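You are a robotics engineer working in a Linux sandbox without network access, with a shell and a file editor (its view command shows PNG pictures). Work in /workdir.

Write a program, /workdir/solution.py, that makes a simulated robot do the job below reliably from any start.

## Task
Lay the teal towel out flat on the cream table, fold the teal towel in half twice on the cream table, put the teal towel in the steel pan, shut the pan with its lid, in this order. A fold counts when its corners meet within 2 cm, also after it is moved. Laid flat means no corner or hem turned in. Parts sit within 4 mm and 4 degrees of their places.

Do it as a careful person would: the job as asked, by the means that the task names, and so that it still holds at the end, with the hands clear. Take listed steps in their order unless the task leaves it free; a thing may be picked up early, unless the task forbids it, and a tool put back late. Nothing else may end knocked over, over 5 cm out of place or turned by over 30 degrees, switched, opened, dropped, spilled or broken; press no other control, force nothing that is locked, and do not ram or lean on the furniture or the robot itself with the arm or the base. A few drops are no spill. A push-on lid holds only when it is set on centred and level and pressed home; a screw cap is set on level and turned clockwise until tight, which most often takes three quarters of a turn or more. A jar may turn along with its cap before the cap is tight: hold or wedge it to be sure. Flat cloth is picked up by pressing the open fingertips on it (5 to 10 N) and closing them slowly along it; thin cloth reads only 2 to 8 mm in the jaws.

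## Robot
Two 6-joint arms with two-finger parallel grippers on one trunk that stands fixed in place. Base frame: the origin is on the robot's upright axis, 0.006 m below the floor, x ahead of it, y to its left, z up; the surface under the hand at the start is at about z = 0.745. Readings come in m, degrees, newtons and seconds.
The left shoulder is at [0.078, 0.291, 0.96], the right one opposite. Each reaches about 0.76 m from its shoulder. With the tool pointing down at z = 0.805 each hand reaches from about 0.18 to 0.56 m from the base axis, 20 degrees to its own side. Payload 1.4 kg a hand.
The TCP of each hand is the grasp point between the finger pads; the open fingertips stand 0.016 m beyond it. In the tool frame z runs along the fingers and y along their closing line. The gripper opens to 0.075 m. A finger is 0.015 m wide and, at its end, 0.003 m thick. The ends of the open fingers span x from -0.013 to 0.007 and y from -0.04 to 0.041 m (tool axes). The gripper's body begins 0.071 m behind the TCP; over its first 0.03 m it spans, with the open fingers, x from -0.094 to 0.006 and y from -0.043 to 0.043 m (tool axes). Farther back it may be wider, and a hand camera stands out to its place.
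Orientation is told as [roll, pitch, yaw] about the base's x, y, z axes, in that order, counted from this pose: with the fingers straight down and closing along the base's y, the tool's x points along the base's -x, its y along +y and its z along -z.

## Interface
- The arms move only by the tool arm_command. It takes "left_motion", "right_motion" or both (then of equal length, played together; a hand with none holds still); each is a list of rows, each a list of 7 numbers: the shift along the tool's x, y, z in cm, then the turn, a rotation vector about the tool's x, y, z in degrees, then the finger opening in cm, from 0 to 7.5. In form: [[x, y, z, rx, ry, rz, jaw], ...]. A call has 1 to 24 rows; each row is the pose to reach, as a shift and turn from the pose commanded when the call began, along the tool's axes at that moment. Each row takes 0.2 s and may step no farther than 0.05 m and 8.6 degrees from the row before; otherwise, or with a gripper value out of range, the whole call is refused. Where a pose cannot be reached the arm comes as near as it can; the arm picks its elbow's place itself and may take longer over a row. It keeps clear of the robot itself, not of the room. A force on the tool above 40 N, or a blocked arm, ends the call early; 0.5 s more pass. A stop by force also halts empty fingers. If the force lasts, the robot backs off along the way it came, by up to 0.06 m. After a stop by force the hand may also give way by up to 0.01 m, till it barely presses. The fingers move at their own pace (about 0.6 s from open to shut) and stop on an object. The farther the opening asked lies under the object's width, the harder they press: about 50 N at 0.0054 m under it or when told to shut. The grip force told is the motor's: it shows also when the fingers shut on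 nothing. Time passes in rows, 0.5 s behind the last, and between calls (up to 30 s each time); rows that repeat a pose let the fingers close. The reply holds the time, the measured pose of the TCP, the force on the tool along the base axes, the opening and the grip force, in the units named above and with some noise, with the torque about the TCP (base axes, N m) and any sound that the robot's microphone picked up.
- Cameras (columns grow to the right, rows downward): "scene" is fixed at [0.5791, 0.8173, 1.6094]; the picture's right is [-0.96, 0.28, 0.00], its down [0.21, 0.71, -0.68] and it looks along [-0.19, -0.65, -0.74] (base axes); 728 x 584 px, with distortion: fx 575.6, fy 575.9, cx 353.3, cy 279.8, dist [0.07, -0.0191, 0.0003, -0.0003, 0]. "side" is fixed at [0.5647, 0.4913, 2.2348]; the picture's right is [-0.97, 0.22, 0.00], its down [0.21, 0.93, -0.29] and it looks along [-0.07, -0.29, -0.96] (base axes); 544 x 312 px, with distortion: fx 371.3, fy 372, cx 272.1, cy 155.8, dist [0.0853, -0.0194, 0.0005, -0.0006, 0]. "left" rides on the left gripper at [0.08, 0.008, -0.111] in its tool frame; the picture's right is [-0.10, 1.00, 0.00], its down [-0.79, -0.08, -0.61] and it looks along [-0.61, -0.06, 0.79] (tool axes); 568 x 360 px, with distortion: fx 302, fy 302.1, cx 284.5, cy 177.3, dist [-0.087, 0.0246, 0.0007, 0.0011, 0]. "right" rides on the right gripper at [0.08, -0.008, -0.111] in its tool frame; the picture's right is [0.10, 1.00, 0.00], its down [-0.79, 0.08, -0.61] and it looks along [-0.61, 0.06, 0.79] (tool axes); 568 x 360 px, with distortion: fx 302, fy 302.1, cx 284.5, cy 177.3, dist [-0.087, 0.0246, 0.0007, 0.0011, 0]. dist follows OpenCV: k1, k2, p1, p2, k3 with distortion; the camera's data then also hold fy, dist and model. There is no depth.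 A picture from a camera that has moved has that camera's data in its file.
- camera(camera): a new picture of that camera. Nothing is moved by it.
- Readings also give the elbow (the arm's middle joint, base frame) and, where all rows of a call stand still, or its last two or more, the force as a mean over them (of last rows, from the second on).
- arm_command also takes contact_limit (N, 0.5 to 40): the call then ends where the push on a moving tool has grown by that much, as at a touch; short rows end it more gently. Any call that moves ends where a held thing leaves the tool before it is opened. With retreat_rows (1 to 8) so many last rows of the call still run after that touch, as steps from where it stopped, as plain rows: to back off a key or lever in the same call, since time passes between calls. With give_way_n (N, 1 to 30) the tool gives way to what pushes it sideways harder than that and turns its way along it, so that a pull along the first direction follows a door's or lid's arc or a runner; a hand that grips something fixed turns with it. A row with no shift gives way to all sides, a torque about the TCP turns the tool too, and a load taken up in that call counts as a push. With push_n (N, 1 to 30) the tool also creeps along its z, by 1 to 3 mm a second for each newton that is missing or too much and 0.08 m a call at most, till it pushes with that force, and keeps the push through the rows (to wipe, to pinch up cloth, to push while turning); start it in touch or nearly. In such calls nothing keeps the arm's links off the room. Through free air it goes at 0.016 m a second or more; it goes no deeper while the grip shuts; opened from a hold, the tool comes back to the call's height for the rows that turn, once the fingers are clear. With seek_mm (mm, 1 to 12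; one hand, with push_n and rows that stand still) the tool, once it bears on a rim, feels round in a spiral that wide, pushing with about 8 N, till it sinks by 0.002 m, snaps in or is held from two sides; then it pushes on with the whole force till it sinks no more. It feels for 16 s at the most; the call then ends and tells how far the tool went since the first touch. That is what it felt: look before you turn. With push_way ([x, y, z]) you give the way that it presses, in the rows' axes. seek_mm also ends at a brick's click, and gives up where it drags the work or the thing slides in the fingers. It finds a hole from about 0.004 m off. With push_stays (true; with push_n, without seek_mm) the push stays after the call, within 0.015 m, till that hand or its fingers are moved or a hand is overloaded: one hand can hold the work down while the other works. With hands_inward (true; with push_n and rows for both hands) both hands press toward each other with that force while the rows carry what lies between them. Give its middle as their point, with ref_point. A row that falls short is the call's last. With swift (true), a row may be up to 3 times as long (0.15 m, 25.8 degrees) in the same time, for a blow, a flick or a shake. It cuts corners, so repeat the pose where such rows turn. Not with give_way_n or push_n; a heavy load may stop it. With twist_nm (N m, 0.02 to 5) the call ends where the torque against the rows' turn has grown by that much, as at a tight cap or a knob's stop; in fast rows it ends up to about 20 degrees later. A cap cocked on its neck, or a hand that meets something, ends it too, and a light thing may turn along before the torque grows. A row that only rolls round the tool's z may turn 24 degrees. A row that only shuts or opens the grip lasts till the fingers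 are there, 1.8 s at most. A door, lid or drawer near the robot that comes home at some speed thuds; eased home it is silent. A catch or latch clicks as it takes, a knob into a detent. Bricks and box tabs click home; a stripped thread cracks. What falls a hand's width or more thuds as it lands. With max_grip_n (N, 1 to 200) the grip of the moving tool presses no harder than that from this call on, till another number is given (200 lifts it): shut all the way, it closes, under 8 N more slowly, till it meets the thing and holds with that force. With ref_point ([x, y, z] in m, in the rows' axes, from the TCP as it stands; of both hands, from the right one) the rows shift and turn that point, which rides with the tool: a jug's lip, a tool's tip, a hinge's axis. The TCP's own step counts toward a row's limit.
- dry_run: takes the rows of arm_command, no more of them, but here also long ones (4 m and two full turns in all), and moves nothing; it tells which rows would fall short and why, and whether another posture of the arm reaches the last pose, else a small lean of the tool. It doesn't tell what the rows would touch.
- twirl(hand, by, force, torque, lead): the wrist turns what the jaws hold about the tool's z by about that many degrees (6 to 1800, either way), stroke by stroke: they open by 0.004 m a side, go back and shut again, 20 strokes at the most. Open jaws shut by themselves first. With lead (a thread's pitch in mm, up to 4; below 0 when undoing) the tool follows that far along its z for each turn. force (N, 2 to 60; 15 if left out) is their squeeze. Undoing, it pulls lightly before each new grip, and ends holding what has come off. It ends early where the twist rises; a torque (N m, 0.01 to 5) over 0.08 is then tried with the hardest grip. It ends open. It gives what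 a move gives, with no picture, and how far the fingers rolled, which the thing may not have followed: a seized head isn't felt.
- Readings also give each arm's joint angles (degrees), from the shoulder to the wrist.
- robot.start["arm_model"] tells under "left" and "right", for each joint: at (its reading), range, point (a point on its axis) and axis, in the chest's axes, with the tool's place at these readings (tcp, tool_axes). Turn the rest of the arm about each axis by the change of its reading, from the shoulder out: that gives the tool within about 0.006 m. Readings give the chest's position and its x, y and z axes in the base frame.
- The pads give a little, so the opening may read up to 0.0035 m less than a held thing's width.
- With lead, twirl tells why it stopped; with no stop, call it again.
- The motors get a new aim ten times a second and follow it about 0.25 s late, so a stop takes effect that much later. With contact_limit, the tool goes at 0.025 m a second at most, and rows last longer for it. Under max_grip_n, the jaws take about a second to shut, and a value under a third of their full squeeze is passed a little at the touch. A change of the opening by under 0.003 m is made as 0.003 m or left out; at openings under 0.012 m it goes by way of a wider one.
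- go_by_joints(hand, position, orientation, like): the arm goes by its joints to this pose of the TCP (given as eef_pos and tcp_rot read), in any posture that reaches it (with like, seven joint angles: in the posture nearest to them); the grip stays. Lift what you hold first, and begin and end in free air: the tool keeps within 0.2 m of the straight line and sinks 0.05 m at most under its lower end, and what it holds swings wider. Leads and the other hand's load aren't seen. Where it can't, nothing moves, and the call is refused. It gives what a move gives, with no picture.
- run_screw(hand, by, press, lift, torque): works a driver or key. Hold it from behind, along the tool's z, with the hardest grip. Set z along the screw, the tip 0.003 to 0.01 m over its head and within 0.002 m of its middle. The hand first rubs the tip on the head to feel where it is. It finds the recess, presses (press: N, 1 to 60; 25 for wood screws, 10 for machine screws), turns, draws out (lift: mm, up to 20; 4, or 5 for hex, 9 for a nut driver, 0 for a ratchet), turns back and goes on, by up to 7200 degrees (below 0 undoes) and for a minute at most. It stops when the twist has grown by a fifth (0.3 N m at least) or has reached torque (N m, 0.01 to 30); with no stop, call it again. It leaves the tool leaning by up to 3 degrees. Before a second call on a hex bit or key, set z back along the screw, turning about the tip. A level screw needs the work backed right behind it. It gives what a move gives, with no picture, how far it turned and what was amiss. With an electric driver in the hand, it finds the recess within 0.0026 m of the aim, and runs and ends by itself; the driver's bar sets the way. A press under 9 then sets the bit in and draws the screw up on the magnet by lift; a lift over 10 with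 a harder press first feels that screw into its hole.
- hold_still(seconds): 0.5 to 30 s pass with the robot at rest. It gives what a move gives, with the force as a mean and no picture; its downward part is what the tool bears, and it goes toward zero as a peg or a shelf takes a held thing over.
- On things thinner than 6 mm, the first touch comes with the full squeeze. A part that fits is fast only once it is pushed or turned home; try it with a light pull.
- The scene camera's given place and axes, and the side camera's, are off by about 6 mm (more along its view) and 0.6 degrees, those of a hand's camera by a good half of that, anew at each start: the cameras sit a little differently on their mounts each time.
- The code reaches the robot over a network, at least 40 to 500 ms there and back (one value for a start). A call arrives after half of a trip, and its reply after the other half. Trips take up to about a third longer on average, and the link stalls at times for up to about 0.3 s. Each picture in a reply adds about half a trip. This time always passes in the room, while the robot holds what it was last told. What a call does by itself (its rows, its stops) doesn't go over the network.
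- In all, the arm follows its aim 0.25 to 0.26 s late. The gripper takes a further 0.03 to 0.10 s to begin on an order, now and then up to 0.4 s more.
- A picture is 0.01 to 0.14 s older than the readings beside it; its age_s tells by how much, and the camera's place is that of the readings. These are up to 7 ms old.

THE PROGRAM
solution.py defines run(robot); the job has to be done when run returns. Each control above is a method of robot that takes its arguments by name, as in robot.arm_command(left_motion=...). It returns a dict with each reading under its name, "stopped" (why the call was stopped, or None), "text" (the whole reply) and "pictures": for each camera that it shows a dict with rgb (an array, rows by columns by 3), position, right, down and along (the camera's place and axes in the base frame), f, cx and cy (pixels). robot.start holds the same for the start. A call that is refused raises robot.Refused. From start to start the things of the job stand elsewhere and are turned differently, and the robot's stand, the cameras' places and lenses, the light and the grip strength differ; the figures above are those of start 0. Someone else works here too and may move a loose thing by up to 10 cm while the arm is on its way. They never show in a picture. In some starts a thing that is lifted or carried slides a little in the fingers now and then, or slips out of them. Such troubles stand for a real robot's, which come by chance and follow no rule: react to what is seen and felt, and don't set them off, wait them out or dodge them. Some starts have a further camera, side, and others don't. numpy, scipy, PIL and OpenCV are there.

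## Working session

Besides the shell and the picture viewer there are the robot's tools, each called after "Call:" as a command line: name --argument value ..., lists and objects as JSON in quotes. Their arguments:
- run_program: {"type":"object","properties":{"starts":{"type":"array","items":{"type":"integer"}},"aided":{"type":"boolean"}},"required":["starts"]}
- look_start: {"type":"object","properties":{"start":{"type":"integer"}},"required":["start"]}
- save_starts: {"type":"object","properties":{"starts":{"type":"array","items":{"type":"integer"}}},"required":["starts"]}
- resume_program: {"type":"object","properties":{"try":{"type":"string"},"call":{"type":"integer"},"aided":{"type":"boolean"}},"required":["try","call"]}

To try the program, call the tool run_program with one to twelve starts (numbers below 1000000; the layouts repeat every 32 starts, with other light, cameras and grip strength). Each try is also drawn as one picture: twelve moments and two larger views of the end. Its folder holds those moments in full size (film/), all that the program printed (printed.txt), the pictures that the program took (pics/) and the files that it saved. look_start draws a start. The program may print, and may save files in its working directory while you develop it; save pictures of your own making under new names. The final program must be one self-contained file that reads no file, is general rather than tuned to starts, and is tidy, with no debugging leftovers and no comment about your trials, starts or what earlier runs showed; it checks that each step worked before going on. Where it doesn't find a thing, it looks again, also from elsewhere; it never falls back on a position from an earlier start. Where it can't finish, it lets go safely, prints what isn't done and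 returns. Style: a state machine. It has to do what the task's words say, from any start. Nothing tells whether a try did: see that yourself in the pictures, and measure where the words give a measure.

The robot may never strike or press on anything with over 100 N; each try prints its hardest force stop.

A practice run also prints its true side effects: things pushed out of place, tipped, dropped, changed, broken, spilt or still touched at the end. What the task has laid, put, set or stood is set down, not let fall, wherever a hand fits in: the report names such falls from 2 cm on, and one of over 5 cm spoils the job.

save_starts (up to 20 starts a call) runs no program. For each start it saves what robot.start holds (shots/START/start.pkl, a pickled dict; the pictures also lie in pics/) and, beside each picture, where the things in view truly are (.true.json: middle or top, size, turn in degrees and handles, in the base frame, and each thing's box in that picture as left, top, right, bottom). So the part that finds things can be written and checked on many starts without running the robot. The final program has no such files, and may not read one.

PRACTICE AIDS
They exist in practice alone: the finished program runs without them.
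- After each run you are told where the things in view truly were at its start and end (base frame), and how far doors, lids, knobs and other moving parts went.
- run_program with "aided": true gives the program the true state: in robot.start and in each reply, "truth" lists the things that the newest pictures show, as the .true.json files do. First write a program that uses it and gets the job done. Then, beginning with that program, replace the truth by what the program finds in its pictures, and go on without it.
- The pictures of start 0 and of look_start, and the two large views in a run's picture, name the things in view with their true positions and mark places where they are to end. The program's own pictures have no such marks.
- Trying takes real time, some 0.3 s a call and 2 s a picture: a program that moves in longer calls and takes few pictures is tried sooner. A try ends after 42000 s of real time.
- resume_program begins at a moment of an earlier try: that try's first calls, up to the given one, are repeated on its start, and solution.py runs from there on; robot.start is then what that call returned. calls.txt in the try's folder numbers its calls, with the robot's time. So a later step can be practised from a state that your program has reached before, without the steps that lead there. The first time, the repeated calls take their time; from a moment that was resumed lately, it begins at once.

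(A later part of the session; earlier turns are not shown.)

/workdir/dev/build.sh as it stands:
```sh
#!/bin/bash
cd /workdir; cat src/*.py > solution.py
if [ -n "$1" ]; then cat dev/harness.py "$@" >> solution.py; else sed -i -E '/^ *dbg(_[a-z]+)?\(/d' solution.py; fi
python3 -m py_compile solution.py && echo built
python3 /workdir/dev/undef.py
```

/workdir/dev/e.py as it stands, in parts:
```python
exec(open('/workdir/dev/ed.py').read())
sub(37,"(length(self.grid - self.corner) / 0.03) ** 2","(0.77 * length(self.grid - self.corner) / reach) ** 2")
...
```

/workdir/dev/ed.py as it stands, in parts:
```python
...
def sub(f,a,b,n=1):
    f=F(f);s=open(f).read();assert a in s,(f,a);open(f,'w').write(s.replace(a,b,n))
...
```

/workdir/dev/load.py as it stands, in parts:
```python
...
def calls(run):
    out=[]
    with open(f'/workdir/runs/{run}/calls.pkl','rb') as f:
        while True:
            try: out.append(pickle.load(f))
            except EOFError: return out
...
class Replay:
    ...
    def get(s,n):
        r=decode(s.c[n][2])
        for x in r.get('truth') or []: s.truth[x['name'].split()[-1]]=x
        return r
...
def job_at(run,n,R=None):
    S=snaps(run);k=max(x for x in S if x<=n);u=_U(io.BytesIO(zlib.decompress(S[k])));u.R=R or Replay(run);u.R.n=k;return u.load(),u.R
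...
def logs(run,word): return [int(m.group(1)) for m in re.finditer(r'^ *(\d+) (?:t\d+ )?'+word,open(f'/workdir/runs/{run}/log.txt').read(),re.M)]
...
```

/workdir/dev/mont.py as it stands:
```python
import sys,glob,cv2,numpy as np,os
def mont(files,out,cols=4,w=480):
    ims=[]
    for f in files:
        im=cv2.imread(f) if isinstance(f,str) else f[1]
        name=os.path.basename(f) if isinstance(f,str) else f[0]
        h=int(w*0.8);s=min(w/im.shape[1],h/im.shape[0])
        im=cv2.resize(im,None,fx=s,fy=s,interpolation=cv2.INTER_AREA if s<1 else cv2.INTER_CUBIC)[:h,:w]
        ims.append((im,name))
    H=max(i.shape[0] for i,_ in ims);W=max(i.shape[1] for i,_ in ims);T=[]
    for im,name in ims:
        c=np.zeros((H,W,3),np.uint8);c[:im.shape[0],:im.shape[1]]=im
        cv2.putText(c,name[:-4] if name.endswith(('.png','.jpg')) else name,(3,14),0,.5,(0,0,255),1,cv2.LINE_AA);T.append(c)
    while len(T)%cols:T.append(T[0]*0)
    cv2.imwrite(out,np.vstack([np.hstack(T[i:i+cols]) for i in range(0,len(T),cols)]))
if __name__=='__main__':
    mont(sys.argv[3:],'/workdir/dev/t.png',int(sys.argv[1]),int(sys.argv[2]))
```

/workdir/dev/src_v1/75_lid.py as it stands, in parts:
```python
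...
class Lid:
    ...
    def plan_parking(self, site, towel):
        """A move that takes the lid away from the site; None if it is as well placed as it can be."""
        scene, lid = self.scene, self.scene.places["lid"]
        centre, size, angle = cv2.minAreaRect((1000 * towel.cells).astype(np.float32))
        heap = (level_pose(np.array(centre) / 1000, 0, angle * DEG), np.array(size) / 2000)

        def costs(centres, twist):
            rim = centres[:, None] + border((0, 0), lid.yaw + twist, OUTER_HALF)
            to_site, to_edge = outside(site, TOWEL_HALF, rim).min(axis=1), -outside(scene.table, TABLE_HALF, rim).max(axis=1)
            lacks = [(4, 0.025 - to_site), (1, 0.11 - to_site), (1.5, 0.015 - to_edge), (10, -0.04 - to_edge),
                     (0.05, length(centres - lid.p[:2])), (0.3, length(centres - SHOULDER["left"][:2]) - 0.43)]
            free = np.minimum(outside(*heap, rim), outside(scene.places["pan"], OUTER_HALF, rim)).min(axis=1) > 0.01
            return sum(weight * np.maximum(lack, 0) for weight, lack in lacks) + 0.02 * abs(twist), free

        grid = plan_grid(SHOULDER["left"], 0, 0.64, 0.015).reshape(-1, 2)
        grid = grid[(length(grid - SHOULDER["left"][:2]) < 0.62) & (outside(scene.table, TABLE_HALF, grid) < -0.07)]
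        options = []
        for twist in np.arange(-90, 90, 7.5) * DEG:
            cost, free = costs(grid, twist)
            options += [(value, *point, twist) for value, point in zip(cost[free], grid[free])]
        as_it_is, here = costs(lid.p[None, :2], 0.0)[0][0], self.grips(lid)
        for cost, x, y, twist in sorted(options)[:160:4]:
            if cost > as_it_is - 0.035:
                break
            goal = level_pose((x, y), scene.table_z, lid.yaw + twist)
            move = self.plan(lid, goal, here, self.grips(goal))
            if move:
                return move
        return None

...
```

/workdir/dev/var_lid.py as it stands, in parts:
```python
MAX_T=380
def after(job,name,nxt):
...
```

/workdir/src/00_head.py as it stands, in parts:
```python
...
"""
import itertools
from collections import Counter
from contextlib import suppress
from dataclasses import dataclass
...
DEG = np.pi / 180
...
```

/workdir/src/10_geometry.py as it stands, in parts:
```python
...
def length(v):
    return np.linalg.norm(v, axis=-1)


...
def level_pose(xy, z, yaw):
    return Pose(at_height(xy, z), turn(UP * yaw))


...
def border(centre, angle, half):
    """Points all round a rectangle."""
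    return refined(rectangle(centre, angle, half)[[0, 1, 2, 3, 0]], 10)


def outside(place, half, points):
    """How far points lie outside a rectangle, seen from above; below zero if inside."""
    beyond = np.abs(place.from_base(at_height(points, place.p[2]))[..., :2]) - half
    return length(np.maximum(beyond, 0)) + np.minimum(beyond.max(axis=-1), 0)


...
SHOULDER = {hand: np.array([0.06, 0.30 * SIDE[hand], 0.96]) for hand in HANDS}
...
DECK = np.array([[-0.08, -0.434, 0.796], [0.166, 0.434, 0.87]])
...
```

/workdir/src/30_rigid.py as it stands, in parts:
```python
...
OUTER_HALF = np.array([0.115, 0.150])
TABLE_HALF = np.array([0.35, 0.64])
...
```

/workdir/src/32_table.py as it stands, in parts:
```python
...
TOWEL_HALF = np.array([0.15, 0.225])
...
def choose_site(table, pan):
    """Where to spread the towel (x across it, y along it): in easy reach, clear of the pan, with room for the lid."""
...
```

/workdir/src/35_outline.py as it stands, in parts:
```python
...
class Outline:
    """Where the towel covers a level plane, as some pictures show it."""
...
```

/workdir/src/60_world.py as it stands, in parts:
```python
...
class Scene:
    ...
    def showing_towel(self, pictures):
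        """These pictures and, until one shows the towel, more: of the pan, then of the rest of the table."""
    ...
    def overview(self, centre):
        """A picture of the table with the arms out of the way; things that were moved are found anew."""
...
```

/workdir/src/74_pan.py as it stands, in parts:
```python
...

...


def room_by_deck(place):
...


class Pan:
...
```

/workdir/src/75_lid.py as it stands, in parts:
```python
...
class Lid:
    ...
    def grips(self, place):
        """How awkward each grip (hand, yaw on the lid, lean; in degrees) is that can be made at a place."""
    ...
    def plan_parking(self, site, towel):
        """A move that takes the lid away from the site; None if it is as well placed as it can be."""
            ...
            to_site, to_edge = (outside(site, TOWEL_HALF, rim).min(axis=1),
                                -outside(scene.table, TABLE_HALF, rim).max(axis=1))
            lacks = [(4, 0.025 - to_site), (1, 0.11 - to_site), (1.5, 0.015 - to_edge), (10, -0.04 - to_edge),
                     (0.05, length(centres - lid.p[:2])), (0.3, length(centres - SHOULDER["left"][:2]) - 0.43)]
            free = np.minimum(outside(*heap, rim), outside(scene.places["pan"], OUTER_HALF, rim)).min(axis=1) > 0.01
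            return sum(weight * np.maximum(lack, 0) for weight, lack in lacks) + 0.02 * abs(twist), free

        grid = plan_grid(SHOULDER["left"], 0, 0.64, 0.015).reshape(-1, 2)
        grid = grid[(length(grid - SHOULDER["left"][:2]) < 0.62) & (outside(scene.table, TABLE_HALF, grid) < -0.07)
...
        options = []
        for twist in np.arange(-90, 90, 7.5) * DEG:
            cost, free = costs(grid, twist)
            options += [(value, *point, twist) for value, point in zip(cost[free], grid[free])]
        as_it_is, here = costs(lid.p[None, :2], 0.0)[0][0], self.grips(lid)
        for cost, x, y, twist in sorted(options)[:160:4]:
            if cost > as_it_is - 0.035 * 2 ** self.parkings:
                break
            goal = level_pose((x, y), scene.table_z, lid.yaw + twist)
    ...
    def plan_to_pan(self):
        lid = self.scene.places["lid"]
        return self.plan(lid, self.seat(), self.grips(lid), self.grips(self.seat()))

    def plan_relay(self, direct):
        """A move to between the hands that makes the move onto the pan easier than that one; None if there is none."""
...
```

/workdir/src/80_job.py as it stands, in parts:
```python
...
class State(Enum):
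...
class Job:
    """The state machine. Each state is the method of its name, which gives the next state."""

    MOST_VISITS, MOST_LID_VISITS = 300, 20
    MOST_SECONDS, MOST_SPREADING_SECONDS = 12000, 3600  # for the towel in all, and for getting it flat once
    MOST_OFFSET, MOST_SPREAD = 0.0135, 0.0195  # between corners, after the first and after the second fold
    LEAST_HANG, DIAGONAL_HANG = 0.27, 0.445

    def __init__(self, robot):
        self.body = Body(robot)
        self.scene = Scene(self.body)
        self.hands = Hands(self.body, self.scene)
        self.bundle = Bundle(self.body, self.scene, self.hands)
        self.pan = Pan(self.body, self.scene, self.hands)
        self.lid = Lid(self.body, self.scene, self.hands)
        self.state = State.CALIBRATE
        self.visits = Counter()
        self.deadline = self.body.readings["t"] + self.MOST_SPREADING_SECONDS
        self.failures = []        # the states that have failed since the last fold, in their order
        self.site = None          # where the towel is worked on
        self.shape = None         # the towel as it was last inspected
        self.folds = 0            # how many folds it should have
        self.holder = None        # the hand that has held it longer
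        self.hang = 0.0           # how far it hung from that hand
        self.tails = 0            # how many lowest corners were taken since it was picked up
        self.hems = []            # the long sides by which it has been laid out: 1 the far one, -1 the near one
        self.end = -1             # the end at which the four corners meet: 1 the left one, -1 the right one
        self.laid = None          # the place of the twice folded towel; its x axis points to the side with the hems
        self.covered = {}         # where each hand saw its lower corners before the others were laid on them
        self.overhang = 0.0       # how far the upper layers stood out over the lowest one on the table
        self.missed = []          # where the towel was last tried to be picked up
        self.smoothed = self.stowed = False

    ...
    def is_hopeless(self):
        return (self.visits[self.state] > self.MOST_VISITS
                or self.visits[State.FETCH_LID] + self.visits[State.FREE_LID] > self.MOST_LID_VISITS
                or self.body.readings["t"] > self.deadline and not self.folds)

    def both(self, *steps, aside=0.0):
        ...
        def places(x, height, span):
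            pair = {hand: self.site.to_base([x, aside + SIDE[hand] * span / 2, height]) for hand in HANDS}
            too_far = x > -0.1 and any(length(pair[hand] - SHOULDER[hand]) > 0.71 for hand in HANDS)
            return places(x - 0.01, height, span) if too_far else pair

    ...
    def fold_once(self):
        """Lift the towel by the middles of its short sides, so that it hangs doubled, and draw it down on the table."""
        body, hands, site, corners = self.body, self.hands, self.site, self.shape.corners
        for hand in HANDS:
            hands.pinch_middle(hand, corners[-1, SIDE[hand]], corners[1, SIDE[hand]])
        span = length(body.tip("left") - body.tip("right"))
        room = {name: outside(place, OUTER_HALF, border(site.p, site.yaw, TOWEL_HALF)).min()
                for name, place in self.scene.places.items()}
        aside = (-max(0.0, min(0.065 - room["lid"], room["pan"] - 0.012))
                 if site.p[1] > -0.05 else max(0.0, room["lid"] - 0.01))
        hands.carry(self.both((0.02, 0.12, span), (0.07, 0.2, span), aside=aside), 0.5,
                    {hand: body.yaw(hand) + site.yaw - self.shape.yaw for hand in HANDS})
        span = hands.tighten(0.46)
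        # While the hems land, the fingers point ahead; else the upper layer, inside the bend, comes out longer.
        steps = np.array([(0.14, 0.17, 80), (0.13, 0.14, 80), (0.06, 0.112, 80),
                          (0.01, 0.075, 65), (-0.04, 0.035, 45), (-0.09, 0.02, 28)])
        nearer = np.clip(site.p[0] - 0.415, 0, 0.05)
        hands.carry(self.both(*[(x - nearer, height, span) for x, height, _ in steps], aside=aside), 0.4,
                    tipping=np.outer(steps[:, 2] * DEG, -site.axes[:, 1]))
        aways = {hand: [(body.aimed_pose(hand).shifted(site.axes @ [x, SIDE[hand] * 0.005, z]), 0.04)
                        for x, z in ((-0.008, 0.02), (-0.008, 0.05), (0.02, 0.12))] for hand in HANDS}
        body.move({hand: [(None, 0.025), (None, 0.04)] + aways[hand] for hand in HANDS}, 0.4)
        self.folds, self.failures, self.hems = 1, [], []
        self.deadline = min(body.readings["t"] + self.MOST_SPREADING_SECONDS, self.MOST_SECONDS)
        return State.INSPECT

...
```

```bash
cd /workdir; cat dev/ed.py; python3 - <<'EOF'
exec(open('/workdir/dev/ed.py').read())
sub(74,'''def room_by_deck(place):
    """How far the rim of the pan or the lid is from the robot's deck, seen from above; below zero if under it."""
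    deck = level_pose(DECK.mean(axis=0), 0, 0)
    return outside(deck, np.ptp(DECK, axis=0)[:2] / 2, border(place.p, place.yaw, OUTER_HALF)).min()
''','''def beside_deck(points):
    """How far points are from the robot's deck, seen from above; below zero if under it."""
    return outside(level_pose(DECK.mean(axis=0), 0, 0), np.ptp(DECK, axis=0)[:2] / 2, points)


def room_by_deck(place):
    """The same for the rim of the pan or the lid."""
    return beside_deck(border(place.p, place.yaw, OUTER_HALF)).min()
''')
sub(75,'''        grid = grid[(length(grid - SHOULDER["left"][:2]) < 0.62) & (outside(scene.table, TABLE_HALF, grid) < -0.07)]
''','''        grid = grid[(length(grid - SHOULDER["left"][:2]) < 0.62) & (outside(scene.table, TABLE_HALF, grid) < -0.07)
                    & (beside_deck(grid) > 0.085)]
''')
EOF
grep -n "def find" -A22 src/60_world.py | head -80; grep -n "def view" -A28 src/60_world.py
```

```text
import glob
def F(k): return glob.glob(f'/workdir/src/{k}_*.py')[0] if isinstance(k,int) or k=='00' else '/workdir/'+k
def sub(f,a,b,n=1):
    f=F(f);s=open(f).read();assert a in s,(f,a);open(f,'w').write(s.replace(a,b,n))
def put(f,head,new):
    """replace the def/class that starts with head by new"""
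    f=F(f);L=open(f).read().split('\n');k=[i for i,l in enumerate(L) if l.lstrip().startswith(head)];assert len(k)==1,(head,k);i=k[0];ind=len(L[i])-len(L[i].lstrip());j=i+1
    while j<len(L) and (not L[j].strip() or len(L[j])-len(L[j].lstrip())>ind): j+=1
    while not L[j-1].strip(): j-=1
    open(f,'w').write('\n'.join(L[:i]+new.strip('\n').split('\n')+L[j:]) if new else '\n'.join(L[:i-1]+L[j:]))
def add(f,new): open(F(f),'a').write(new)
214:    def find(self, name):
215-        """Look at a thing from close by and, if it isn't there, search for it."""
216-        for distance in (0.4, 0.55, 0.45):
217-            centre = self.places[name].p
218-            if self.locate(name, [self.view(self.nearer_hand(centre), centre, distance)]):
219-                return self.places[name]
220-            if distance > 0.5:
221-                self.search()
222-        raise StepFailed(f"the {name} wasn't found")
223-
224-    def showing_towel(self, pictures):
225-        """These pictures and, until one shows the towel, more: of the pan, then of the rest of the table."""
226-        for spot in [self.places["pan"].p, *(np.array([0.4, y]) for y in (0.0, -0.3, 0.3, -0.55, 0.55))]:
227-            with suppress(StepFailed):
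228-                Outline(pictures, self.table_z, self.table.p, 0.65)
229-                break
230-            pictures = pictures + [self.view(self.nearer_hand(spot), spot, 0.45)]
231-        return pictures
232-
233-    def survey(self, pictures, height, centre, beside):
234-        """The towel's outline, with further looks at the parts that these pictures don't show."""
235-        for _ in range(4):
236-            outline = Outline(pictures, self.table_z + height, centre, 0.65, True, beside)
34:    def viewpoints(self, hand, target, distances):
35-        """Postures in free air from which a hand sees the target."""
36-        slants = np.array([-24, -12, 0, 12, 24]) * DEG
37-        poses = (self.sighting(hand, target, turn([aside, -ahead, 0]) @ tool_axes(yaw * DEG), distance)
38-                 for yaw, ahead, aside, distance in itertools.product(range(-140, 141, 20), slants, slants, distances))
39-        postures = (posture_for(hand, pose) for pose in poses
40-                    if pose.p[2] > self.table_z + 0.13 and pose.p[0] < 0.62 and self.body.reaches(hand, pose, 7 * DEG))
41-        return [posture for posture in postures if posture[2] < 132 * DEG]
42-
43:    def view(self, hand, target, distance, slant=0.0):
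44-        """A picture of a place on the table from above; slant is the level part of the unit vector to the camera."""
45-        body, target, other = self.body, at_height(target, self.table_z), OTHER[hand]
46-        options = [q for q in self.viewpoints(hand, target, (distance, 1.25 * distance))
47-                   if body.has_room(hand, forward(hand, q)[0])]
48-        now = {name: body.posture(name) for name in HANDS}
49-
50-        def crowded(posture):
51-            return arms_gap({**now, hand: posture}) < 0.05
52-
53-        def cost(posture):
54-            sight = (forward(hand, posture)[0] @ body.calibration.mount(hand)).p - target
55-            return (length(unit(sight)[:2] - slant) + length(sight) + 0.12 * length(posture - now[hand])
56-                    + max(0.0, abs(posture[4]) - 20 * DEG) + (2 if body.holds(other) else 0.25) * crowded(posture))
57-
58-        if options:
59-            best = min(options, key=cost)
60-            if crowded(best) and not body.holds(other):
61-                body.travel({other: rest_posture(other, 15 * DEG)})
62-            body.travel({hand: best}, JAW_OPEN)
63-        return body.look(hand)
64-
65-    def low_view(self, hand, target, out):
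66-        """A picture of an edge of the towel from the side out, as flat as there is room for; None if there is none."""
67-        body, target = self.body, at_height(target, self.table_z)
68-        for lean, distance in itertools.product((28, 22, 16, 10), (0.225, 0.26)):
69-            pose = self.sighting(hand, target, tool_axes(bearing(-out), lean * DEG), distance)
70-            way = [pose.shifted(UP * 0.08), pose]
71-            if (self.gap_to_things(pose, JAW_OPEN) > 0.015
```

```bash
cd /workdir; cat > dev/t142.py <<'EOF'
exec(open('/workdir/dev/load.py').read())
dbg_rel=dbg
for run in ('127_start109','127_start110','127_start134','127_start2012'):
    n=logs(run,'CLEAR_SITE')[0]
    job,R=job_at(run,n)
    scene=job.scene
    picture = scene.overview((scene.places["lid"].p + scene.places["pan"].p) / 2)
    site = choose_site(scene.table, scene.places["pan"])
    move = job.lid.plan_parking(site, Outline(scene.showing_towel([picture]), scene.table_z + 0.025, site.p, 0.65, True))
    if move is None: print(run,None);continue
    g=move.goal
    print(run,g.p,g.yaw/DEG,len(job.lid.grips(g)),'to site',outside(site,TOWEL_HALF,border(g.p,g.yaw,OUTER_HALF)).min(),'edge',outside(scene.table,TABLE_HALF,border(g.p,g.yaw,OUTER_HALF)).max(),outside(scene.table,TABLE_HALF,g.p[:2]),'deck',room_by_deck(g))
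    scene.places['lid']=g
    d=job.lid.plan_to_pan();r=job.lid.plan_relay(d);print('  ',d and d.cost,r and (r.cost,r.goal.p))
EOF
timeout 300 python3 dev/t142.py
```

```text
127_start109 [0.08  0.53  0.738] -50.95801906367731 81 to site 0.029403676259360956 edge -0.014897638506936928 -0.1458190631621596 deck -0.08780218051494709
   None (np.float64(0.48052581054080057), array([0.36 , 0.12 , 0.738]))
127_start110 [0.365 0.455 0.733] 92.99234655218638 147 to site 0.06045857008348679 edge -0.015574829800092727 -0.13150175080211024 deck 0.050405181386895204
   None (np.float64(0.12137861882831032), array([ 0.36 , -0.02 ,  0.733]))
127_start134 [0.365 0.605 0.746] 96.54184873145587 135 to site 0.12258243645235324 edge -0.027111503414263494 -0.15007822822355715 deck 0.07451017899186645
   None (np.float64(0.14127616598385045), array([0.38 , 0.03 , 0.746]))
127_start2012 [0.305 0.59  0.749] 103.30860721876915 142 to site 0.05967875641035616 edge -0.01495762549116586 -0.1316098842620721 deck 0.02171771986782146
   None (np.float64(0.17376720549112992), array([0.36 , 0.1  , 0.749]))
```

```bash
cd /workdir; cat src/00_head.py; python3 - <<'EOF'
exec(open('/workdir/dev/ed.py').read())
sub(80,'''    MOST_SECONDS, MOST_SPREADING_SECONDS = 12000, 3600  # for the towel in all, and for getting it flat once
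''','''    MOST_SPREADING_SECONDS = 3600  # by the robot's clock, for getting the towel flat once
    MOST_SECONDS = 15000           # by the wall clock, for the towel in all
''')
sub(80,'''        self.deadline = self.body.readings["t"] + self.MOST_SPREADING_SECONDS
''','''        self.began = time.time()
        self.last_fold = self.body.readings["t"]
''')
sub(80,'''        return (self.visits[self.state] > self.MOST_VISITS
                or self.visits[State.FETCH_LID] + self.visits[State.FREE_LID] > self.MOST_LID_VISITS
                or self.body.readings["t"] > self.deadline and not self.folds)
''','''        late = (time.time() - self.began > self.MOST_SECONDS
                or self.body.readings["t"] - self.last_fold > self.MOST_SPREADING_SECONDS)
        return (late and not self.folds or self.visits[self.state] > self.MOST_VISITS
                or self.visits[State.FETCH_LID] + self.visits[State.FREE_LID] > self.MOST_LID_VISITS)
''')
sub(80,'''        self.deadline = min(body.readings["t"] + self.MOST_SPREADING_SECONDS, self.MOST_SECONDS)
''','''        self.last_fold = body.readings["t"]
''')
sub('00','import itertools\n','import itertools\nimport time\n')
EOF
grep -n "deadline" src/*.py dev/harness.py dev/job.py; grep -n "time" dev/harness.py dev/job.py | head; sed -e 's/^MAX_T=380/MAX_T=340/' -e '/^_lfa=/,$d' dev/var_lid.py > dev/var_lid2.py; python3 dev/wrap.py; dev/build.sh dev/var_lid2.py dev/job.py
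```

```text
"""Spread a towel, fold it twice, lay it in a pan and shut the pan with its lid.

The job is a state machine (class Job, at the end). Every state looks before it acts, and the
state after it checks the result. Lengths are in metres, in the base frame; angles are in
radians unless a name or a comment says degrees.
"""
import itertools
from collections import Counter
from contextlib import suppress
from dataclasses import dataclass
from enum import Enum, auto
from functools import cached_property

import cv2
import numpy as np
from scipy import ndimage
from scipy.optimize import least_squares
from scipy.spatial.transform import Rotation

HANDS = ("left", "right")
OTHER = {"left": "right", "right": "left"}
SIDE = {"left": 1.0, "right": -1.0}
DEG = np.pi / 180
UP = np.array([0.0, 0.0, 1.0])
dev/harness.py:4:import pickle as _pk, sys as _sys, time as _time, traceback as _tb
dev/harness.py:26:        out = _sys.stdout; _sys.stdout = open('log.txt', 'w', buffering=1); t0 = _time.time()
dev/harness.py:32:            print('real', round(_time.time() - t0), 'cpu', round(_time.process_time())); _sys.stdout = out
built
undefined set() set() unused {'VARIANT'}
```

Call:
run_program --starts '[13,45,77,109,9,41,73,105,46,49]' --aided true

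```text
start 13: the program ran to its end; ended at 360 s after 209 calls; force stops 1, the hardest at 40 N; side effects: face towel on the floor; picture: runs/128_start13/film.png
truly, at the start (base frame, m): teal towel middle [0.403, -0.096, 0.769], its own corners [[0.509, -0.074, 0.752], [0.396, -0.17, 0.757], [0.444, -0.146, 0.795], [0.339, 0.039, 0.749]], 26% lying open; cream table top [0.46, -0.186, 0.746], turned -103.0 degrees; steel pan top [0.393, -0.519, 0.75], turned 102.0 degrees; steel pan middle [0.393, -0.519, 0.776], turned 102.0 degrees; clear pan lid middle [0.473, 0.18, 0.766], turned -21.0 degrees
truly, at the end (base frame, m): teal towel middle [-0.062, -0.849, 0.031], its own corners [[-0.056, -0.791, 0.009], [-0.007, -0.916, 0.032], [-0.018, -0.755, 0.009], [-0.071, -0.893, 0.009]], 24% lying open; cream table top [0.46, -0.186, 0.746], turned -103.0 degrees; steel pan top [0.392, -0.522, 0.75], turned 102.0 degrees; steel pan middle [0.392, -0.522, 0.776], turned 102.0 degrees; clear pan lid middle [0.391, -0.523, 0.818], turned 102.0 degrees

start 45: the program ran to its end; ended at 342 s after 179 calls; force stops 0; side effects: face towel on the floor; picture: runs/128_start45/film.png
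truly, at the start (base frame, m): teal towel middle [0.403, -0.096, 0.771], its own corners [[0.509, -0.074, 0.754], [0.396, -0.17, 0.759], [0.444, -0.146, 0.797], [0.339, 0.039, 0.752]], 26% lying open; cream table top [0.46, -0.186, 0.749], turned -103.0 degrees; steel pan top [0.393, -0.519, 0.753], turned 102.0 degrees; steel pan middle [0.393, -0.519, 0.779], turned 102.0 degrees; clear pan lid middle [0.473, 0.18, 0.769], turned -21.0 degrees
truly, at the end (base frame, m): teal towel middle [0.113, 0.399, 0.021], its own corners [[-0.036, 0.293, 0.012], [0.343, 0.41, 0.012], [0.131, 0.355, 0.011], [-0.085, 0.524, 0.012]], 55% lying open; cream table top [0.46, -0.186, 0.749], turned -103.0 degrees; steel pan top [0.395, -0.522, 0.753], turned 102.0 degrees; steel pan middle [0.395, -0.522, 0.779], turned 102.0 degrees; clear pan lid middle [0.396, -0.522, 0.821], turned 102.0 degrees

start 77: the program ran to its end; ended at 301 s after 180 calls; force stops 0; side effects: face towel on the floor; picture: runs/128_start77/film.png
truly, at the start (base frame, m): teal towel middle [0.403, -0.096, 0.767], its own corners [[0.509, -0.074, 0.75], [0.396, -0.17, 0.755], [0.444, -0.146, 0.793], [0.339, 0.039, 0.747]], 26% lying open; cream table top [0.46, -0.186, 0.744], turned -103.0 degrees; steel pan top [0.393, -0.519, 0.748], turned 102.0 degrees; steel pan middle [0.393, -0.519, 0.774], turned 102.0 degrees; clear pan lid middle [0.473, 0.18, 0.764], turned -21.0 degrees
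truly, at the end (base frame, m): teal towel middle [0.142, 0.312, 0.021], its own corners [[0.142, 0.175, 0.016], [0.261, 0.236, 0.016], [0.134, 0.483, 0.011], [0.014, 0.389, 0.007]], 38% lying open; cream table top [0.46, -0.186, 0.744], turned -103.0 degrees; steel pan top [0.392, -0.52, 0.748], turned 103.0 degrees; steel pan middle [0.392, -0.52, 0.774], turned 103.0 degrees; clear pan lid middle [0.391, -0.519, 0.816], turned -77.0 degrees

start 109: the program ran to its end; ended at 353 s after 189 calls; force stops 0; side effects: none; picture: runs/128_start109/film.png
truly, at the start (base frame, m): teal towel middle [0.353, 0.217, 0.76], its own corners [[0.412, 0.307, 0.743], [0.4, 0.16, 0.748], [0.417, 0.211, 0.786], [0.212, 0.268, 0.74]], 26% lying open; cream table top [0.456, 0.194, 0.737], turned -58.0 degrees; steel pan top [0.645, -0.089, 0.741], turned 147.0 degrees; steel pan middle [0.645, -0.089, 0.767], turned 147.0 degrees; clear pan lid middle [0.207, 0.462, 0.757], turned 24.0 degrees
truly, at the end (base frame, m): teal towel middle [0.616, 0.461, 0.77], its own corners [[0.573, 0.554, 0.759], [0.574, 0.519, 0.74], [0.737, 0.416, 0.74], [0.621, 0.503, 0.751]], 20% lying open; cream table top [0.456, 0.194, 0.737], turned -58.0 degrees; steel pan top [0.616, -0.104, 0.741], turned 146.0 degrees; steel pan middle [0.616, -0.104, 0.767], turned 146.0 degrees; clear pan lid middle [0.618, -0.104, 0.809], turned -34.0 degrees

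start 9: the program ran to its end; ended at 372 s after 198 calls; force stops 0; side effects: none; picture: runs/128_start9/film.png
truly, at the start (base frame, m): teal towel middle [0.303, -0.24, 0.755], its own corners [[0.405, -0.224, 0.735], [0.269, -0.318, 0.735], [0.343, -0.305, 0.768], [0.249, -0.098, 0.735]], 25% lying open; cream table top [0.392, -0.294, 0.732], turned -138.0 degrees; steel pan top [0.095, -0.549, 0.736], turned -156.0 degrees; steel pan middle [0.095, -0.549, 0.762], turned -156.0 degrees; clear pan lid middle [0.614, 0.031, 0.752], turned 129.0 degrees
truly, at the end (base frame, m): teal towel middle [0.576, -0.511, 0.758], its own corners [[0.654, -0.435, 0.735], [0.604, -0.61, 0.724], [0.597, -0.452, 0.735], [0.597, -0.447, 0.738]], 21% lying open; cream table top [0.392, -0.294, 0.732], turned -138.0 degrees; steel pan top [0.087, -0.585, 0.736], turned -178.0 degrees; steel pan middle [0.087, -0.585, 0.762], turned -178.0 degrees; clear pan lid middle [0.088, -0.587, 0.804], turned -178.0 degrees

start 41: the program ran to its end; ended at 360 s after 178 calls; force stops 0; side effects: face towel on the floor; picture: runs/128_start41/film.png
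truly, at the start (base frame, m): teal towel middle [0.384, 0.045, 0.77], its own corners [[0.445, 0.128, 0.75], [0.415, -0.034, 0.75], [0.458, 0.027, 0.783], [0.246, 0.106, 0.75]], 25% lying open; cream table top [0.485, 0.07, 0.747], turned -93.0 degrees; steel pan top [0.456, -0.321, 0.751], turned -111.0 degrees; steel pan middle [0.456, -0.321, 0.777], turned -111.0 degrees; clear pan lid middle [0.413, 0.456, 0.767], turned 174.0 degrees
truly, at the end (base frame, m): teal towel middle [-0.072, 0.881, 0.027], its own corners [[0.049, 0.914, 0.034], [0.069, 0.867, 0.01], [-0.189, 0.797, 0.021], [-0.08, 1.014, 0.01]], 32% lying open; cream table top [0.485, 0.07, 0.747], turned -93.0 degrees; steel pan top [0.459, -0.331, 0.751], turned -115.0 degrees; steel pan middle [0.459, -0.331, 0.777], turned -115.0 degrees; clear pan lid middle [0.46, -0.332, 0.819], turned -115.0 degrees

start 73: the program ran to its end; ended at 270 s after 136 calls; force stops 0; side effects: none; picture: runs/128_start73/film.png
truly, at the start (base frame, m): teal towel middle [0.303, -0.24, 0.761], its own corners [[0.405, -0.224, 0.742], [0.269, -0.318, 0.742], [0.343, -0.305, 0.775], [0.249, -0.098, 0.742]], 25% lying open; cream table top [0.392, -0.294, 0.739], turned -138.0 degrees; steel pan top [0.095, -0.549, 0.743], turned -156.0 degrees; steel pan middle [0.095, -0.549, 0.769], turned -156.0 degrees; clear pan lid middle [0.614, 0.031, 0.759], turned 129.0 degrees
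truly, at the end (base frame, m): teal towel middle [0.581, -0.504, 0.767], its own corners [[0.644, -0.468, 0.807], [0.692, -0.462, 0.742], [0.524, -0.525, 0.742], [0.554, -0.428, 0.742]], 20% lying open; cream table top [0.392, -0.294, 0.739], turned -138.0 degrees; steel pan top [0.087, -0.547, 0.743], turned -159.0 degrees; steel pan middle [0.087, -0.547, 0.769], turned -159.0 degrees; clear pan lid middle [0.63, 0.162, 0.759], turned -134.0 degrees

start 105: the program ran to its end; ended at 359 s after 196 calls; force stops 0; side effects: none; picture: runs/128_start105/film.png
truly, at the start (base frame, m): teal towel middle [0.303, -0.24, 0.758], its own corners [[0.405, -0.224, 0.739], [0.269, -0.318, 0.738], [0.343, -0.305, 0.772], [0.249, -0.098, 0.739]], 25% lying open; cream table top [0.392, -0.294, 0.736], turned -138.0 degrees; steel pan top [0.095, -0.549, 0.74], turned -156.0 degrees; steel pan middle [0.095, -0.549, 0.766], turned -156.0 degrees; clear pan lid middle [0.614, 0.031, 0.756], turned 129.0 degrees
truly, at the end (base frame, m): teal towel middle [0.568, -0.515, 0.765], its own corners [[0.643, -0.428, 0.751], [0.665, -0.497, 0.739], [0.512, -0.499, 0.738], [0.592, -0.45, 0.764]], 20% lying open; cream table top [0.392, -0.294, 0.736], turned -138.0 degrees; steel pan top [0.092, -0.584, 0.74], turned -179.0 degrees; steel pan middle [0.092, -0.584, 0.766], turned -179.0 degrees; clear pan lid middle [0.093, -0.586, 0.808], turned -179.0 degrees

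start 46: the program ran to its end; ended at 310 s after 180 calls; force stops 0; side effects: face towel on the floor; picture: runs/128_start46/film.png
truly, at the start (base frame, m): teal towel middle [0.384, -0.031, 0.756], its own corners [[0.466, 0.04, 0.739], [0.402, -0.111, 0.737], [0.431, -0.049, 0.792], [0.265, 0.055, 0.737]], 26% lying open; cream table top [0.489, -0.033, 0.734], turned -87.0 degrees; steel pan top [0.521, -0.391, 0.738], turned 59.0 degrees; steel pan middle [0.521, -0.391, 0.764], turned 59.0 degrees; clear pan lid middle [0.416, 0.3, 0.754], turned -147.0 degrees
truly, at the end (base frame, m): teal towel middle [-0.055, -0.881, 0.015], its own corners [[-0.082, -0.831, -0.003], [-0.004, -0.819, -0.004], [-0.126, -1.015, 0.006], [-0.087, -0.879, -0.003]], 27% lying open; cream table top [0.489, -0.033, 0.734], turned -87.0 degrees; steel pan top [0.518, -0.393, 0.738], turned 60.0 degrees; steel pan middle [0.518, -0.393, 0.764], turned 60.0 degrees; clear pan lid middle [0.519, -0.394, 0.806], turned -120.0 degrees

start 49: the program ran to its end; ended at 342 s after 200 calls; force stops 0; side effects: face towel on the floor; picture: runs/128_start49/film.png
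truly, at the start (base frame, m): teal towel middle [0.447, 0.029, 0.764], its own corners [[0.547, 0.065, 0.747], [0.446, -0.044, 0.752], [0.499, -0.02, 0.779], [0.365, 0.157, 0.745]], 26% lying open; cream table top [0.481, -0.008, 0.742], turned -99.0 degrees; steel pan top [0.422, -0.362, 0.746], turned -43.0 degrees; steel pan middle [0.422, -0.362, 0.772], turned -43.0 degrees; clear pan lid middle [0.577, 0.354, 0.762], turned -15.0 degrees
truly, at the end (base frame, m): teal towel middle [-0.019, 0.862, 0.024], its own corners [[-0.002, 0.908, 0.005], [-0.094, 0.843, 0.005], [-0.096, 0.856, 0.005], [-0.038, 0.841, 0.027]], 24% lying open; cream table top [0.481, -0.008, 0.742], turned -99.0 degrees; steel pan top [0.423, -0.36, 0.746], turned -44.0 degrees; steel pan middle [0.423, -0.36, 0.772], turned -44.0 degrees; clear pan lid middle [0.423, -0.358, 0.814], turned 136.0 degrees
```

```bash
cd /workdir; dev/build.sh; tail -qn1 runs/128_*/log.txt; cut -c1-200 runs/128_start73/log.txt; cut -c1-200 runs/128_start9/log.txt | head -24; cat src/74_pan.py
```

```text
built
undefined set() set() unused set()
real 472 cpu 20
real 440 cpu 22
real 543 cpu 22
real 497 cpu 20
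real 415 cpu 20
real 443 cpu 20
real 427 cpu 20
real 401 cpu 29
real 386 cpu 20
real 478 cpu 33
0 t0 CALIBRATE 
     42 lid err [2, 1, 0] -0.2 pan err [-1, 4, 0] 0.2 table err [-10, 8, 0] -0.2
42 t82 MOVE_PAN 
     44 locate right True 0.92 moved 5 pan err [2, 0, 0] -0.2
     50 wall 0.0029 [242, -602, 793] [-34, -94, 0]
     54 PAN [89, -548, 769] -158.0 goal [97, -589, 739] 0
54 t113 MOVE_PAN 
     56 locate right True 0.93 moved 12 pan err [-3, 4, 0] 0.4
     62 wall 0.0029 [230, -600, 793] [-22, -96, 0]
     66 PAN [88, -547, 769] -158.0 goal [97, -589, 739] 0
66 t136 MOVE_PAN 
     68 locate right True 0.90 moved 2 pan err [-3, 3, 0] -0.4
     74 wall 0.0029 [228, -602, 793] [-19, -94, 0]
     78 PAN [87, -547, 769] -159.0 goal [97, -589, 739] 0
78 t159 MOVE_PAN 
     80 locate right True 0.94 moved 1 pan err [-3, 3, 0] 0.3
     80 PAN [87, -547, 769] -159.0 goal [97, -589, 739] 0
80 t163 CLEAR_SITE 
     82 locate scene False 0.36 moved 0 pan err [-3, 3, 0] 0.3
     84 locate right True 0.95 moved 1 pan err [-3, 3, 0] 0.3
     86 locate left True 0.93 moved 4 lid err [6, -2, 0] -0.4
     98 site [420, -190] 0 lid gap 31
98 t197 CLEAR_SITE 
     100 locate scene False 0.39 moved 0 pan err [-3, 3, 0] 0.3
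     102 locate right True 0.93 moved 0 pan err [-3, 2, 0] 0.3
     102 site [420, -190] 0 lid gap 25
102 t204 INSPECT 
     104 locate scene False 0.37 moved 0 pan err [-3, 2, 0] 0.3
     106 locate right True 0.95 moved 0 pan err [-2, 2, 0] 0.3
     110 shape [273, -223] yaw 37 area 0.033 size [221, 227] w [138, 217] l [181, 156] ang [145, 167, 106, 96] rag 36 | open 0.25 [[405, -224, 3], [269, -318, 3], [343, -305, 36], [249, -98, 3]]
110 t220 GRAB 
     130 held
130 t258 FETCH_LID 
130 t258 GIVE_UP 
Not done: fold it again; put it in the pan; shut the pan
real 401 cpu 29
0 t0 CALIBRATE 
     42 lid err [3, 2, 1] -0.3 pan err [-1, 4, 1] -0.1 table err [-14, 11, 1] -1.2
42 t91 MOVE_PAN 
     44 locate right True 0.92 moved 3 pan err [-4, 5, 1] 0.0
     50 wall 0.0029 [237, -596, 787] [-34, -95, 0]
     57 PAN [89, -595, 762] -177.0 goal [91, -584, 733] 0
57 t122 MOVE_PAN 
     59 locate right True 0.97 moved 8 pan err [-3, 5, 1] -0.4
     59 PAN [89, -595, 762] -177.0 goal [91, -584, 733] 0
59 t126 CLEAR_SITE 
     61 locate scene True 0.66 moved 2 pan err [-1, 6, 1] -1.0
     63 locate left True 0.93 moved 8 lid err [7, -4, 1] -1.0
     75 site [420, -190] 0 lid gap 30
75 t157 CLEAR_SITE 
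     77 locate scene True 0.83 moved 8 lid err [3, 2, 1] -0.2
     77 locate scene True 0.66 moved 0 pan err [-1, 6, 1] -1.0
     77 site [420, -190] 0 lid gap 24
77 t160 INSPECT 
     79 locate scene True 0.66 moved 0 pan err [-1, 6, 1] -1.0
     83 shape [274, -222] yaw 37 area 0.033 size [222, 228] w [133, 219] l [184, 155] ang [155, 162, 106, 94] rag 35 | open 0.25 [[405, -224, 2], [269, -318, 2], [343, -305, 35], [249, -98, 2]]
83 t170 GRAB 
     103 held
103 t207 FETCH_LID 
     105 locate left True 0.96 moved 3 lid err [1, 3, 1] -0.1


# ---------------------------------------------------------------- handling the pan

def beside_deck(points):
    """How far points are from the robot's deck, seen from above; below zero if under it."""
    return outside(level_pose(DECK.mean(axis=0), 0, 0), np.ptp(DECK, axis=0)[:2] / 2, points)


def room_by_deck(place):
    """The same for the rim of the pan or the lid."""
    return beside_deck(border(place.p, place.yaw, OUTER_HALF)).min()


class Pan:
    """Drawing the pan a little way if its lid can't be set on where it stands."""

    MOST_SHIFT, MOST_TWIST, MOST_PULLS = 0.04, 24 * DEG, 3
    FAR = 0.58  # from the nearer shoulder
    WALL_SPOTS = ([level_pose((x, y), 0.038, np.pi / 2) for x in (-0.1115, 0.1115)
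                   for y in (-0.11, -0.06, 0, 0.06, 0.11)]
                  + [level_pose((x, y), 0.038, 0) for x in (-0.075, 0, 0.075) for y in (-0.1465, 0.1465)])

    def __init__(self, body, scene, hands):
        self.body, self.scene, self.hands = body, scene, hands
        self.goal = None
        self.pulls = 0

    def distance(self, place):
        return length((place.p - SHOULDER[self.scene.nearer_hand(place.p)])[:2])

    def is_under_deck(self):
        return room_by_deck(self.scene.places["pan"]) < -0.012

    def wants_pull(self):
        pan = self.scene.places["pan"]
        if self.pulls >= self.MOST_PULLS or self.goal and length(pan.p - self.goal.p) < 0.018:
            return False
        return self.is_under_deck() or self.distance(pan) > self.FAR

    def choose_goal(self, pan):
        def cost(place):
            return (max(0.0, 0.025 - room_by_deck(place)) + max(0.0, self.distance(place) - self.FAR + self.MOST_SHIFT)
                    + 0.1 * length(place.p - pan.p) + 0.01 * abs(wrap(place.yaw - pan.yaw)))

        moves = itertools.product(np.linspace(0, self.MOST_SHIFT, 4),
                                  np.arange(0, 360, 15) * DEG, np.linspace(-1, 1, 13))
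        return min((level_pose(pan.p[:2] + way * heading(angle), pan.p[2], pan.yaw + share * self.MOST_TWIST)
                    for way, angle, share in moves), key=cost)

    def plan(self, hand, pan):
        """The grip on the bit of wall that has the longest way to go, and where that ends."""
        pan = level_pose(pan.p, pan.p[2], self.goal.yaw + wrap(pan.yaw - self.goal.yaw, np.pi))
        pulls = [[tip_pose((place @ spot).p, tool_axes((place @ spot).yaw + flip)) for place in (pan, self.goal)]
                 for spot in self.WALL_SPOTS for flip in (0, np.pi)]
        pulls = [ends for ends in pulls
                 if all(self.body.reaches(hand, pose.shifted(UP * rise)) for pose in ends for rise in (0, 0.05))]
        if not pulls:
            raise StepFailed("the pan is out of reach")
        return max(pulls, key=lambda ends: length(ends[1].p - ends[0].p) - 0.01 * length(ends[0].p - SHOULDER[hand]))

    def pull(self):
        body, pan, jaw = self.body, self.scene.places["pan"], 0.03
        hand = self.scene.nearer_hand(pan.p)
        self.goal, self.pulls = self.goal or self.choose_goal(pan), self.pulls + 1
        start, end = self.plan(hand, pan)
        body.go_to(hand, start.shifted(0.07 * UP), jaw)
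        body.sink(hand, start, jaw, (0.05, 0.035, 0.015, 0.0))
        body.play({hand: [(None, 0.012), (None, 0.0), (None, 0.0)]}, max_grip_n=50)
        dbg("wall", body.opening(hand), mm(start.p), mm(end.p - start.p))
        if (body.holds(hand)
            and body.play({hand: [(start.towards(end, share), None) for share in np.linspace(0.05, 1, 20)]})):
            if length(body.pose(hand).p - end.p) < 0.025:
                body.sink(hand, end, None, (0.0, 0.0, 0.0))
                self.scene.places["pan"] = self.goal
        body.play({hand: [(body.pose(hand), None)]}, 0.3)
        self.hands.release(hand, np.zeros(2), ((0, 0), (0, 0), (0, 0.05)), jaw)
```

```bash
cd /workdir; cat > dev/t143.py <<'EOF'
exec(open('/workdir/dev/load.py').read())
for run,rng in (('128_start73',list(range(48,55))+list(range(62,66))+[74,75,76]),('128_start9',range(49,56))):
    c=calls(run)
    for n in rng:
        name,kw,r=c[n][:3]
        if name!='arm_command':continue
        m=kw.get('right_motion')
        print(run,n,len(m),np.round(m[-1],1),{k:v for k,v in kw.items() if 'motion' not in k},r['t'],r['right_eef_pos'],r['right_tcp_rot'],r['right_opening'],r['right_wrist_force'],r['stopped'])
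EOF
python3 dev/t143.py; grep -n "def play" -A32 src/50_body.py; grep -n "def holds" -A6 src/50_body.py
```

```text
128_start73 48 2 [ 0.1  0.   2.  -0.   0.   0.   3. ] {} 99.5 [0.2324, -0.6225, 0.8142] [0.3, -4.8, -69.6] 0.0304 [-1.7, 2.2, 0.0] None
128_start73 49 2 [ 0.1  0.   1.5 -0.   0.   0.   3. ] {} 100.6 [0.2331, -0.6245, 0.7993] [0.3, -5.0, -69.6] 0.0304 [0.3, 0.4, -0.1] None
128_start73 50 3 [0. 0. 0. 0. 0. 0. 0.] {'max_grip_n': 50} 102.5 [0.2322, -0.623, 0.7967] [-0.1, -4.9, -69.1] 0.0029 [0.7, -0.1, 1.6] None
128_start73 51 20 [-7.7 -7.1  0.6  1.  -0.1 24.   0. ] {} 107.2 [0.2219, -0.6332, 0.7964] [3.7, 11.7, -77.9] 0.0075 [6.8, 19.6, 3.6] None
128_start73 52 7 [  8.7   2.2  -0.8  -1.5  16.9 -14.7   0. ] {} 109.3 [0.2212, -0.6272, 0.7973] [2.9, 12.5, -71.9] 0.0038 [2.2, 3.5, 1.2] None
128_start73 53 7 [ 1.   0.3 -4.9  0.  -0.  -0.   3. ] {} 111.6 [0.2197, -0.6321, 0.8437] [3.1, 12.2, -77.8] 0.0299 [0.0, 0.8, -0.8] None
128_start73 54 5 [  1.5   0.3  -5.1   2.8 -16.6   0.1   3. ] {} 113.2 [0.2193, -0.6286, 0.897] [0.8, -4.4, -78.6] 0.0299 [1.2, -2.2, -0.5] None
128_start73 62 3 [0. 0. 0. 0. 0. 0. 0.] {'max_grip_n': 50} 125.6 [0.2214, -0.6203, 0.7965] [0.2, -5.0, -70.8] 0.0029 [1.7, -0.5, 2.8] None
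128_start73 63 20 [-8.5 -5.9  0.7  0.8 -0.1 22.6  0. ] {} 130.3 [0.2175, -0.6278, 0.7963] [3.0, 13.2, -77.5] 0.007 [6.8, 17.8, 1.5] None
128_start73 64 7 [  9.2   1.7  -0.8  -0.6  18.3 -15.2   0. ] {} 132.4 [0.2165, -0.6215, 0.797] [2.7, 13.9, -72.4] 0.0038 [3.2, -0.9, 0.8] None
128_start73 65 7 [ 1.1  0.3 -4.9  0.   0.   0.   3. ] {} 134.7 [0.2157, -0.6278, 0.8429] [2.7, 13.5, -77.2] 0.0299 [-0.6, 0.9, -1.0] None
128_start73 74 3 [0. 0. 0. 0. 0. 0. 0.] {'max_grip_n': 50} 148.5 [0.2185, -0.6226, 0.798] [0.0, -5.4, -71.6] 0.0029 [2.6, -2.0, 0.1] None
128_start73 75 20 [-8.5 -5.4  0.7  0.8 -0.1 21.8  0. ] {} 153.2 [0.2165, -0.6291, 0.7969] [2.5, 12.8, -77.9] 0.0064 [6.7, 21.0, 0.4] None
128_start73 76 7 [  9.1   1.6  -0.9  -0.2  17.8 -14.9   0. ] {} 155.2 [0.216, -0.6234, 0.7981] [2.1, 13.6, -72.7] 0.0038 [6.8, -4.8, -0.4] None
128_start9 49 2 [ 0.2  0.   1.5 -0.   0.   0.   3. ] {} 108.9 [0.2281, -0.6173, 0.7944] [-0.2, -4.9, -68.3] 0.0296 [-0.4, 0.8, 1.5] None
128_start9 50 3 [0. 0. 0. 0. 0. 0. 0.] {'max_grip_n': 50} 110.7 [0.2294, -0.6159, 0.7923] [0.0, -5.2, -68.8] 0.0029 [1.9, -1.8, 0.2] None
128_start9 51 20 [-7.9 -7.2  0.6  1.  -0.2 24.   0. ] {} 115.4 [0.1909, -0.7066, 0.7935] [0.3, -3.4, -89.7] 0.0029 [-0.9, 4.5, 1.4] None
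128_start9 52 1 [0. 0. 0. 0. 0. 0. 0.] {} 116.3 [0.1911, -0.7071, 0.7936] [0.3, -3.4, -89.8] 0.0028 [-1.0, 2.2, 0.6] None
128_start9 53 1 [-0.6 -0.   0.   0.  -0.  -0.   0. ] {} 117.2 [0.1906, -0.7113, 0.7934] [0.4, -3.1, -90.4] 0.0029 [-0.9, 4.1, -0.4] None
128_start9 54 1 [-0.2 -0.   0.   0.  -0.  -0.   0. ] {} 118.1 [0.1902, -0.7136, 0.7936] [0.4, -3.0, -90.8] 0.0029 [-0.7, 3.9, -0.3] None
128_start9 55 1 [ 0.8  0.  -0.5  0.7  1.7 -1.7  0. ] {} 119.0 [0.192, -0.7125, 0.7941] [0.2, -2.7, -90.4] 0.0029 [0.6, -1.7, -2.4] None
140:    def play(self, paths, speed=1.0, **options):
141-        """Go through lists of (pose, jaw) for each hand; None keeps either. False if stopped on the way."""
142-        rows = {hand: [(self.aim[hand], self.jaw[hand])] for hand in paths}
143-        for leg in zip(*paths.values()):
144-            ends, count = {}, 1
145-            for hand, (pose, jaw) in zip(paths, leg):
146-                start, start_jaw = rows[hand][-1]
147-                end = start if pose is None else self.as_read(hand, pose)
148-                ends[hand] = (start, end, start_jaw, start_jaw if jaw is None else jaw)
149-                count = max(count, int(np.ceil(length(end.p - start.p) / (self.ROW_SHIFT * speed))),
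150-                            int(np.ceil(length(turn_vector(start.axes.T @ end.axes)) / (self.ROW_TURN * speed ** 0.5))))
151-            for hand, (start, end, start_jaw, end_jaw) in ends.items():
152-                rows[hand] += [(start.towards(end, share), start_jaw + share * (end_jaw - start_jaw))
153-                               for share in np.arange(1, count + 1) / count]
154-        total = len(next(iter(rows.values())))
155-        return all(self.send({hand: rows[hand][first:first + self.ROWS_A_CALL] for hand in rows}, options)
156-                   for first in range(1, total, self.ROWS_A_CALL))
157-
158-    def send(self, rows, options):
159-        motions = {}
160-        for hand in rows:
161-            back = self.aim[hand].inverse()
162-            motions[hand + "_motion"] = [
163-                np.r_[100 * (back @ pose).p, turn_vector((back @ pose).axes) / DEG, np.clip(100 * jaw, 0, 7.5)].tolist()
164-                for pose, jaw in rows[hand]]
165-        try:
166-            self.readings = self.robot.arm_command(**motions, **options)
167-        except self.robot.Refused as refusal:
168-            raise StepFailed(f"a move was refused: {refusal}") from refusal
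169-        stopped = self.readings["stopped"] or "out of reach" in self.readings["text"]
170-        for hand in rows:
171-            if stopped:
172-                self.take_up_aim(hand, [(self.aim[hand], self.jaw[hand])] + rows[hand])
61:    def holds(self, hand):
62-        return self.jaw[hand] < self.EMPTY < self.opening(hand)
63-
64-    def pose(self, hand):
65-        return self.calibration.true_pose(hand, posture_for(hand, self.read_pose(hand)))
66-
67-    def tip(self, hand):
```

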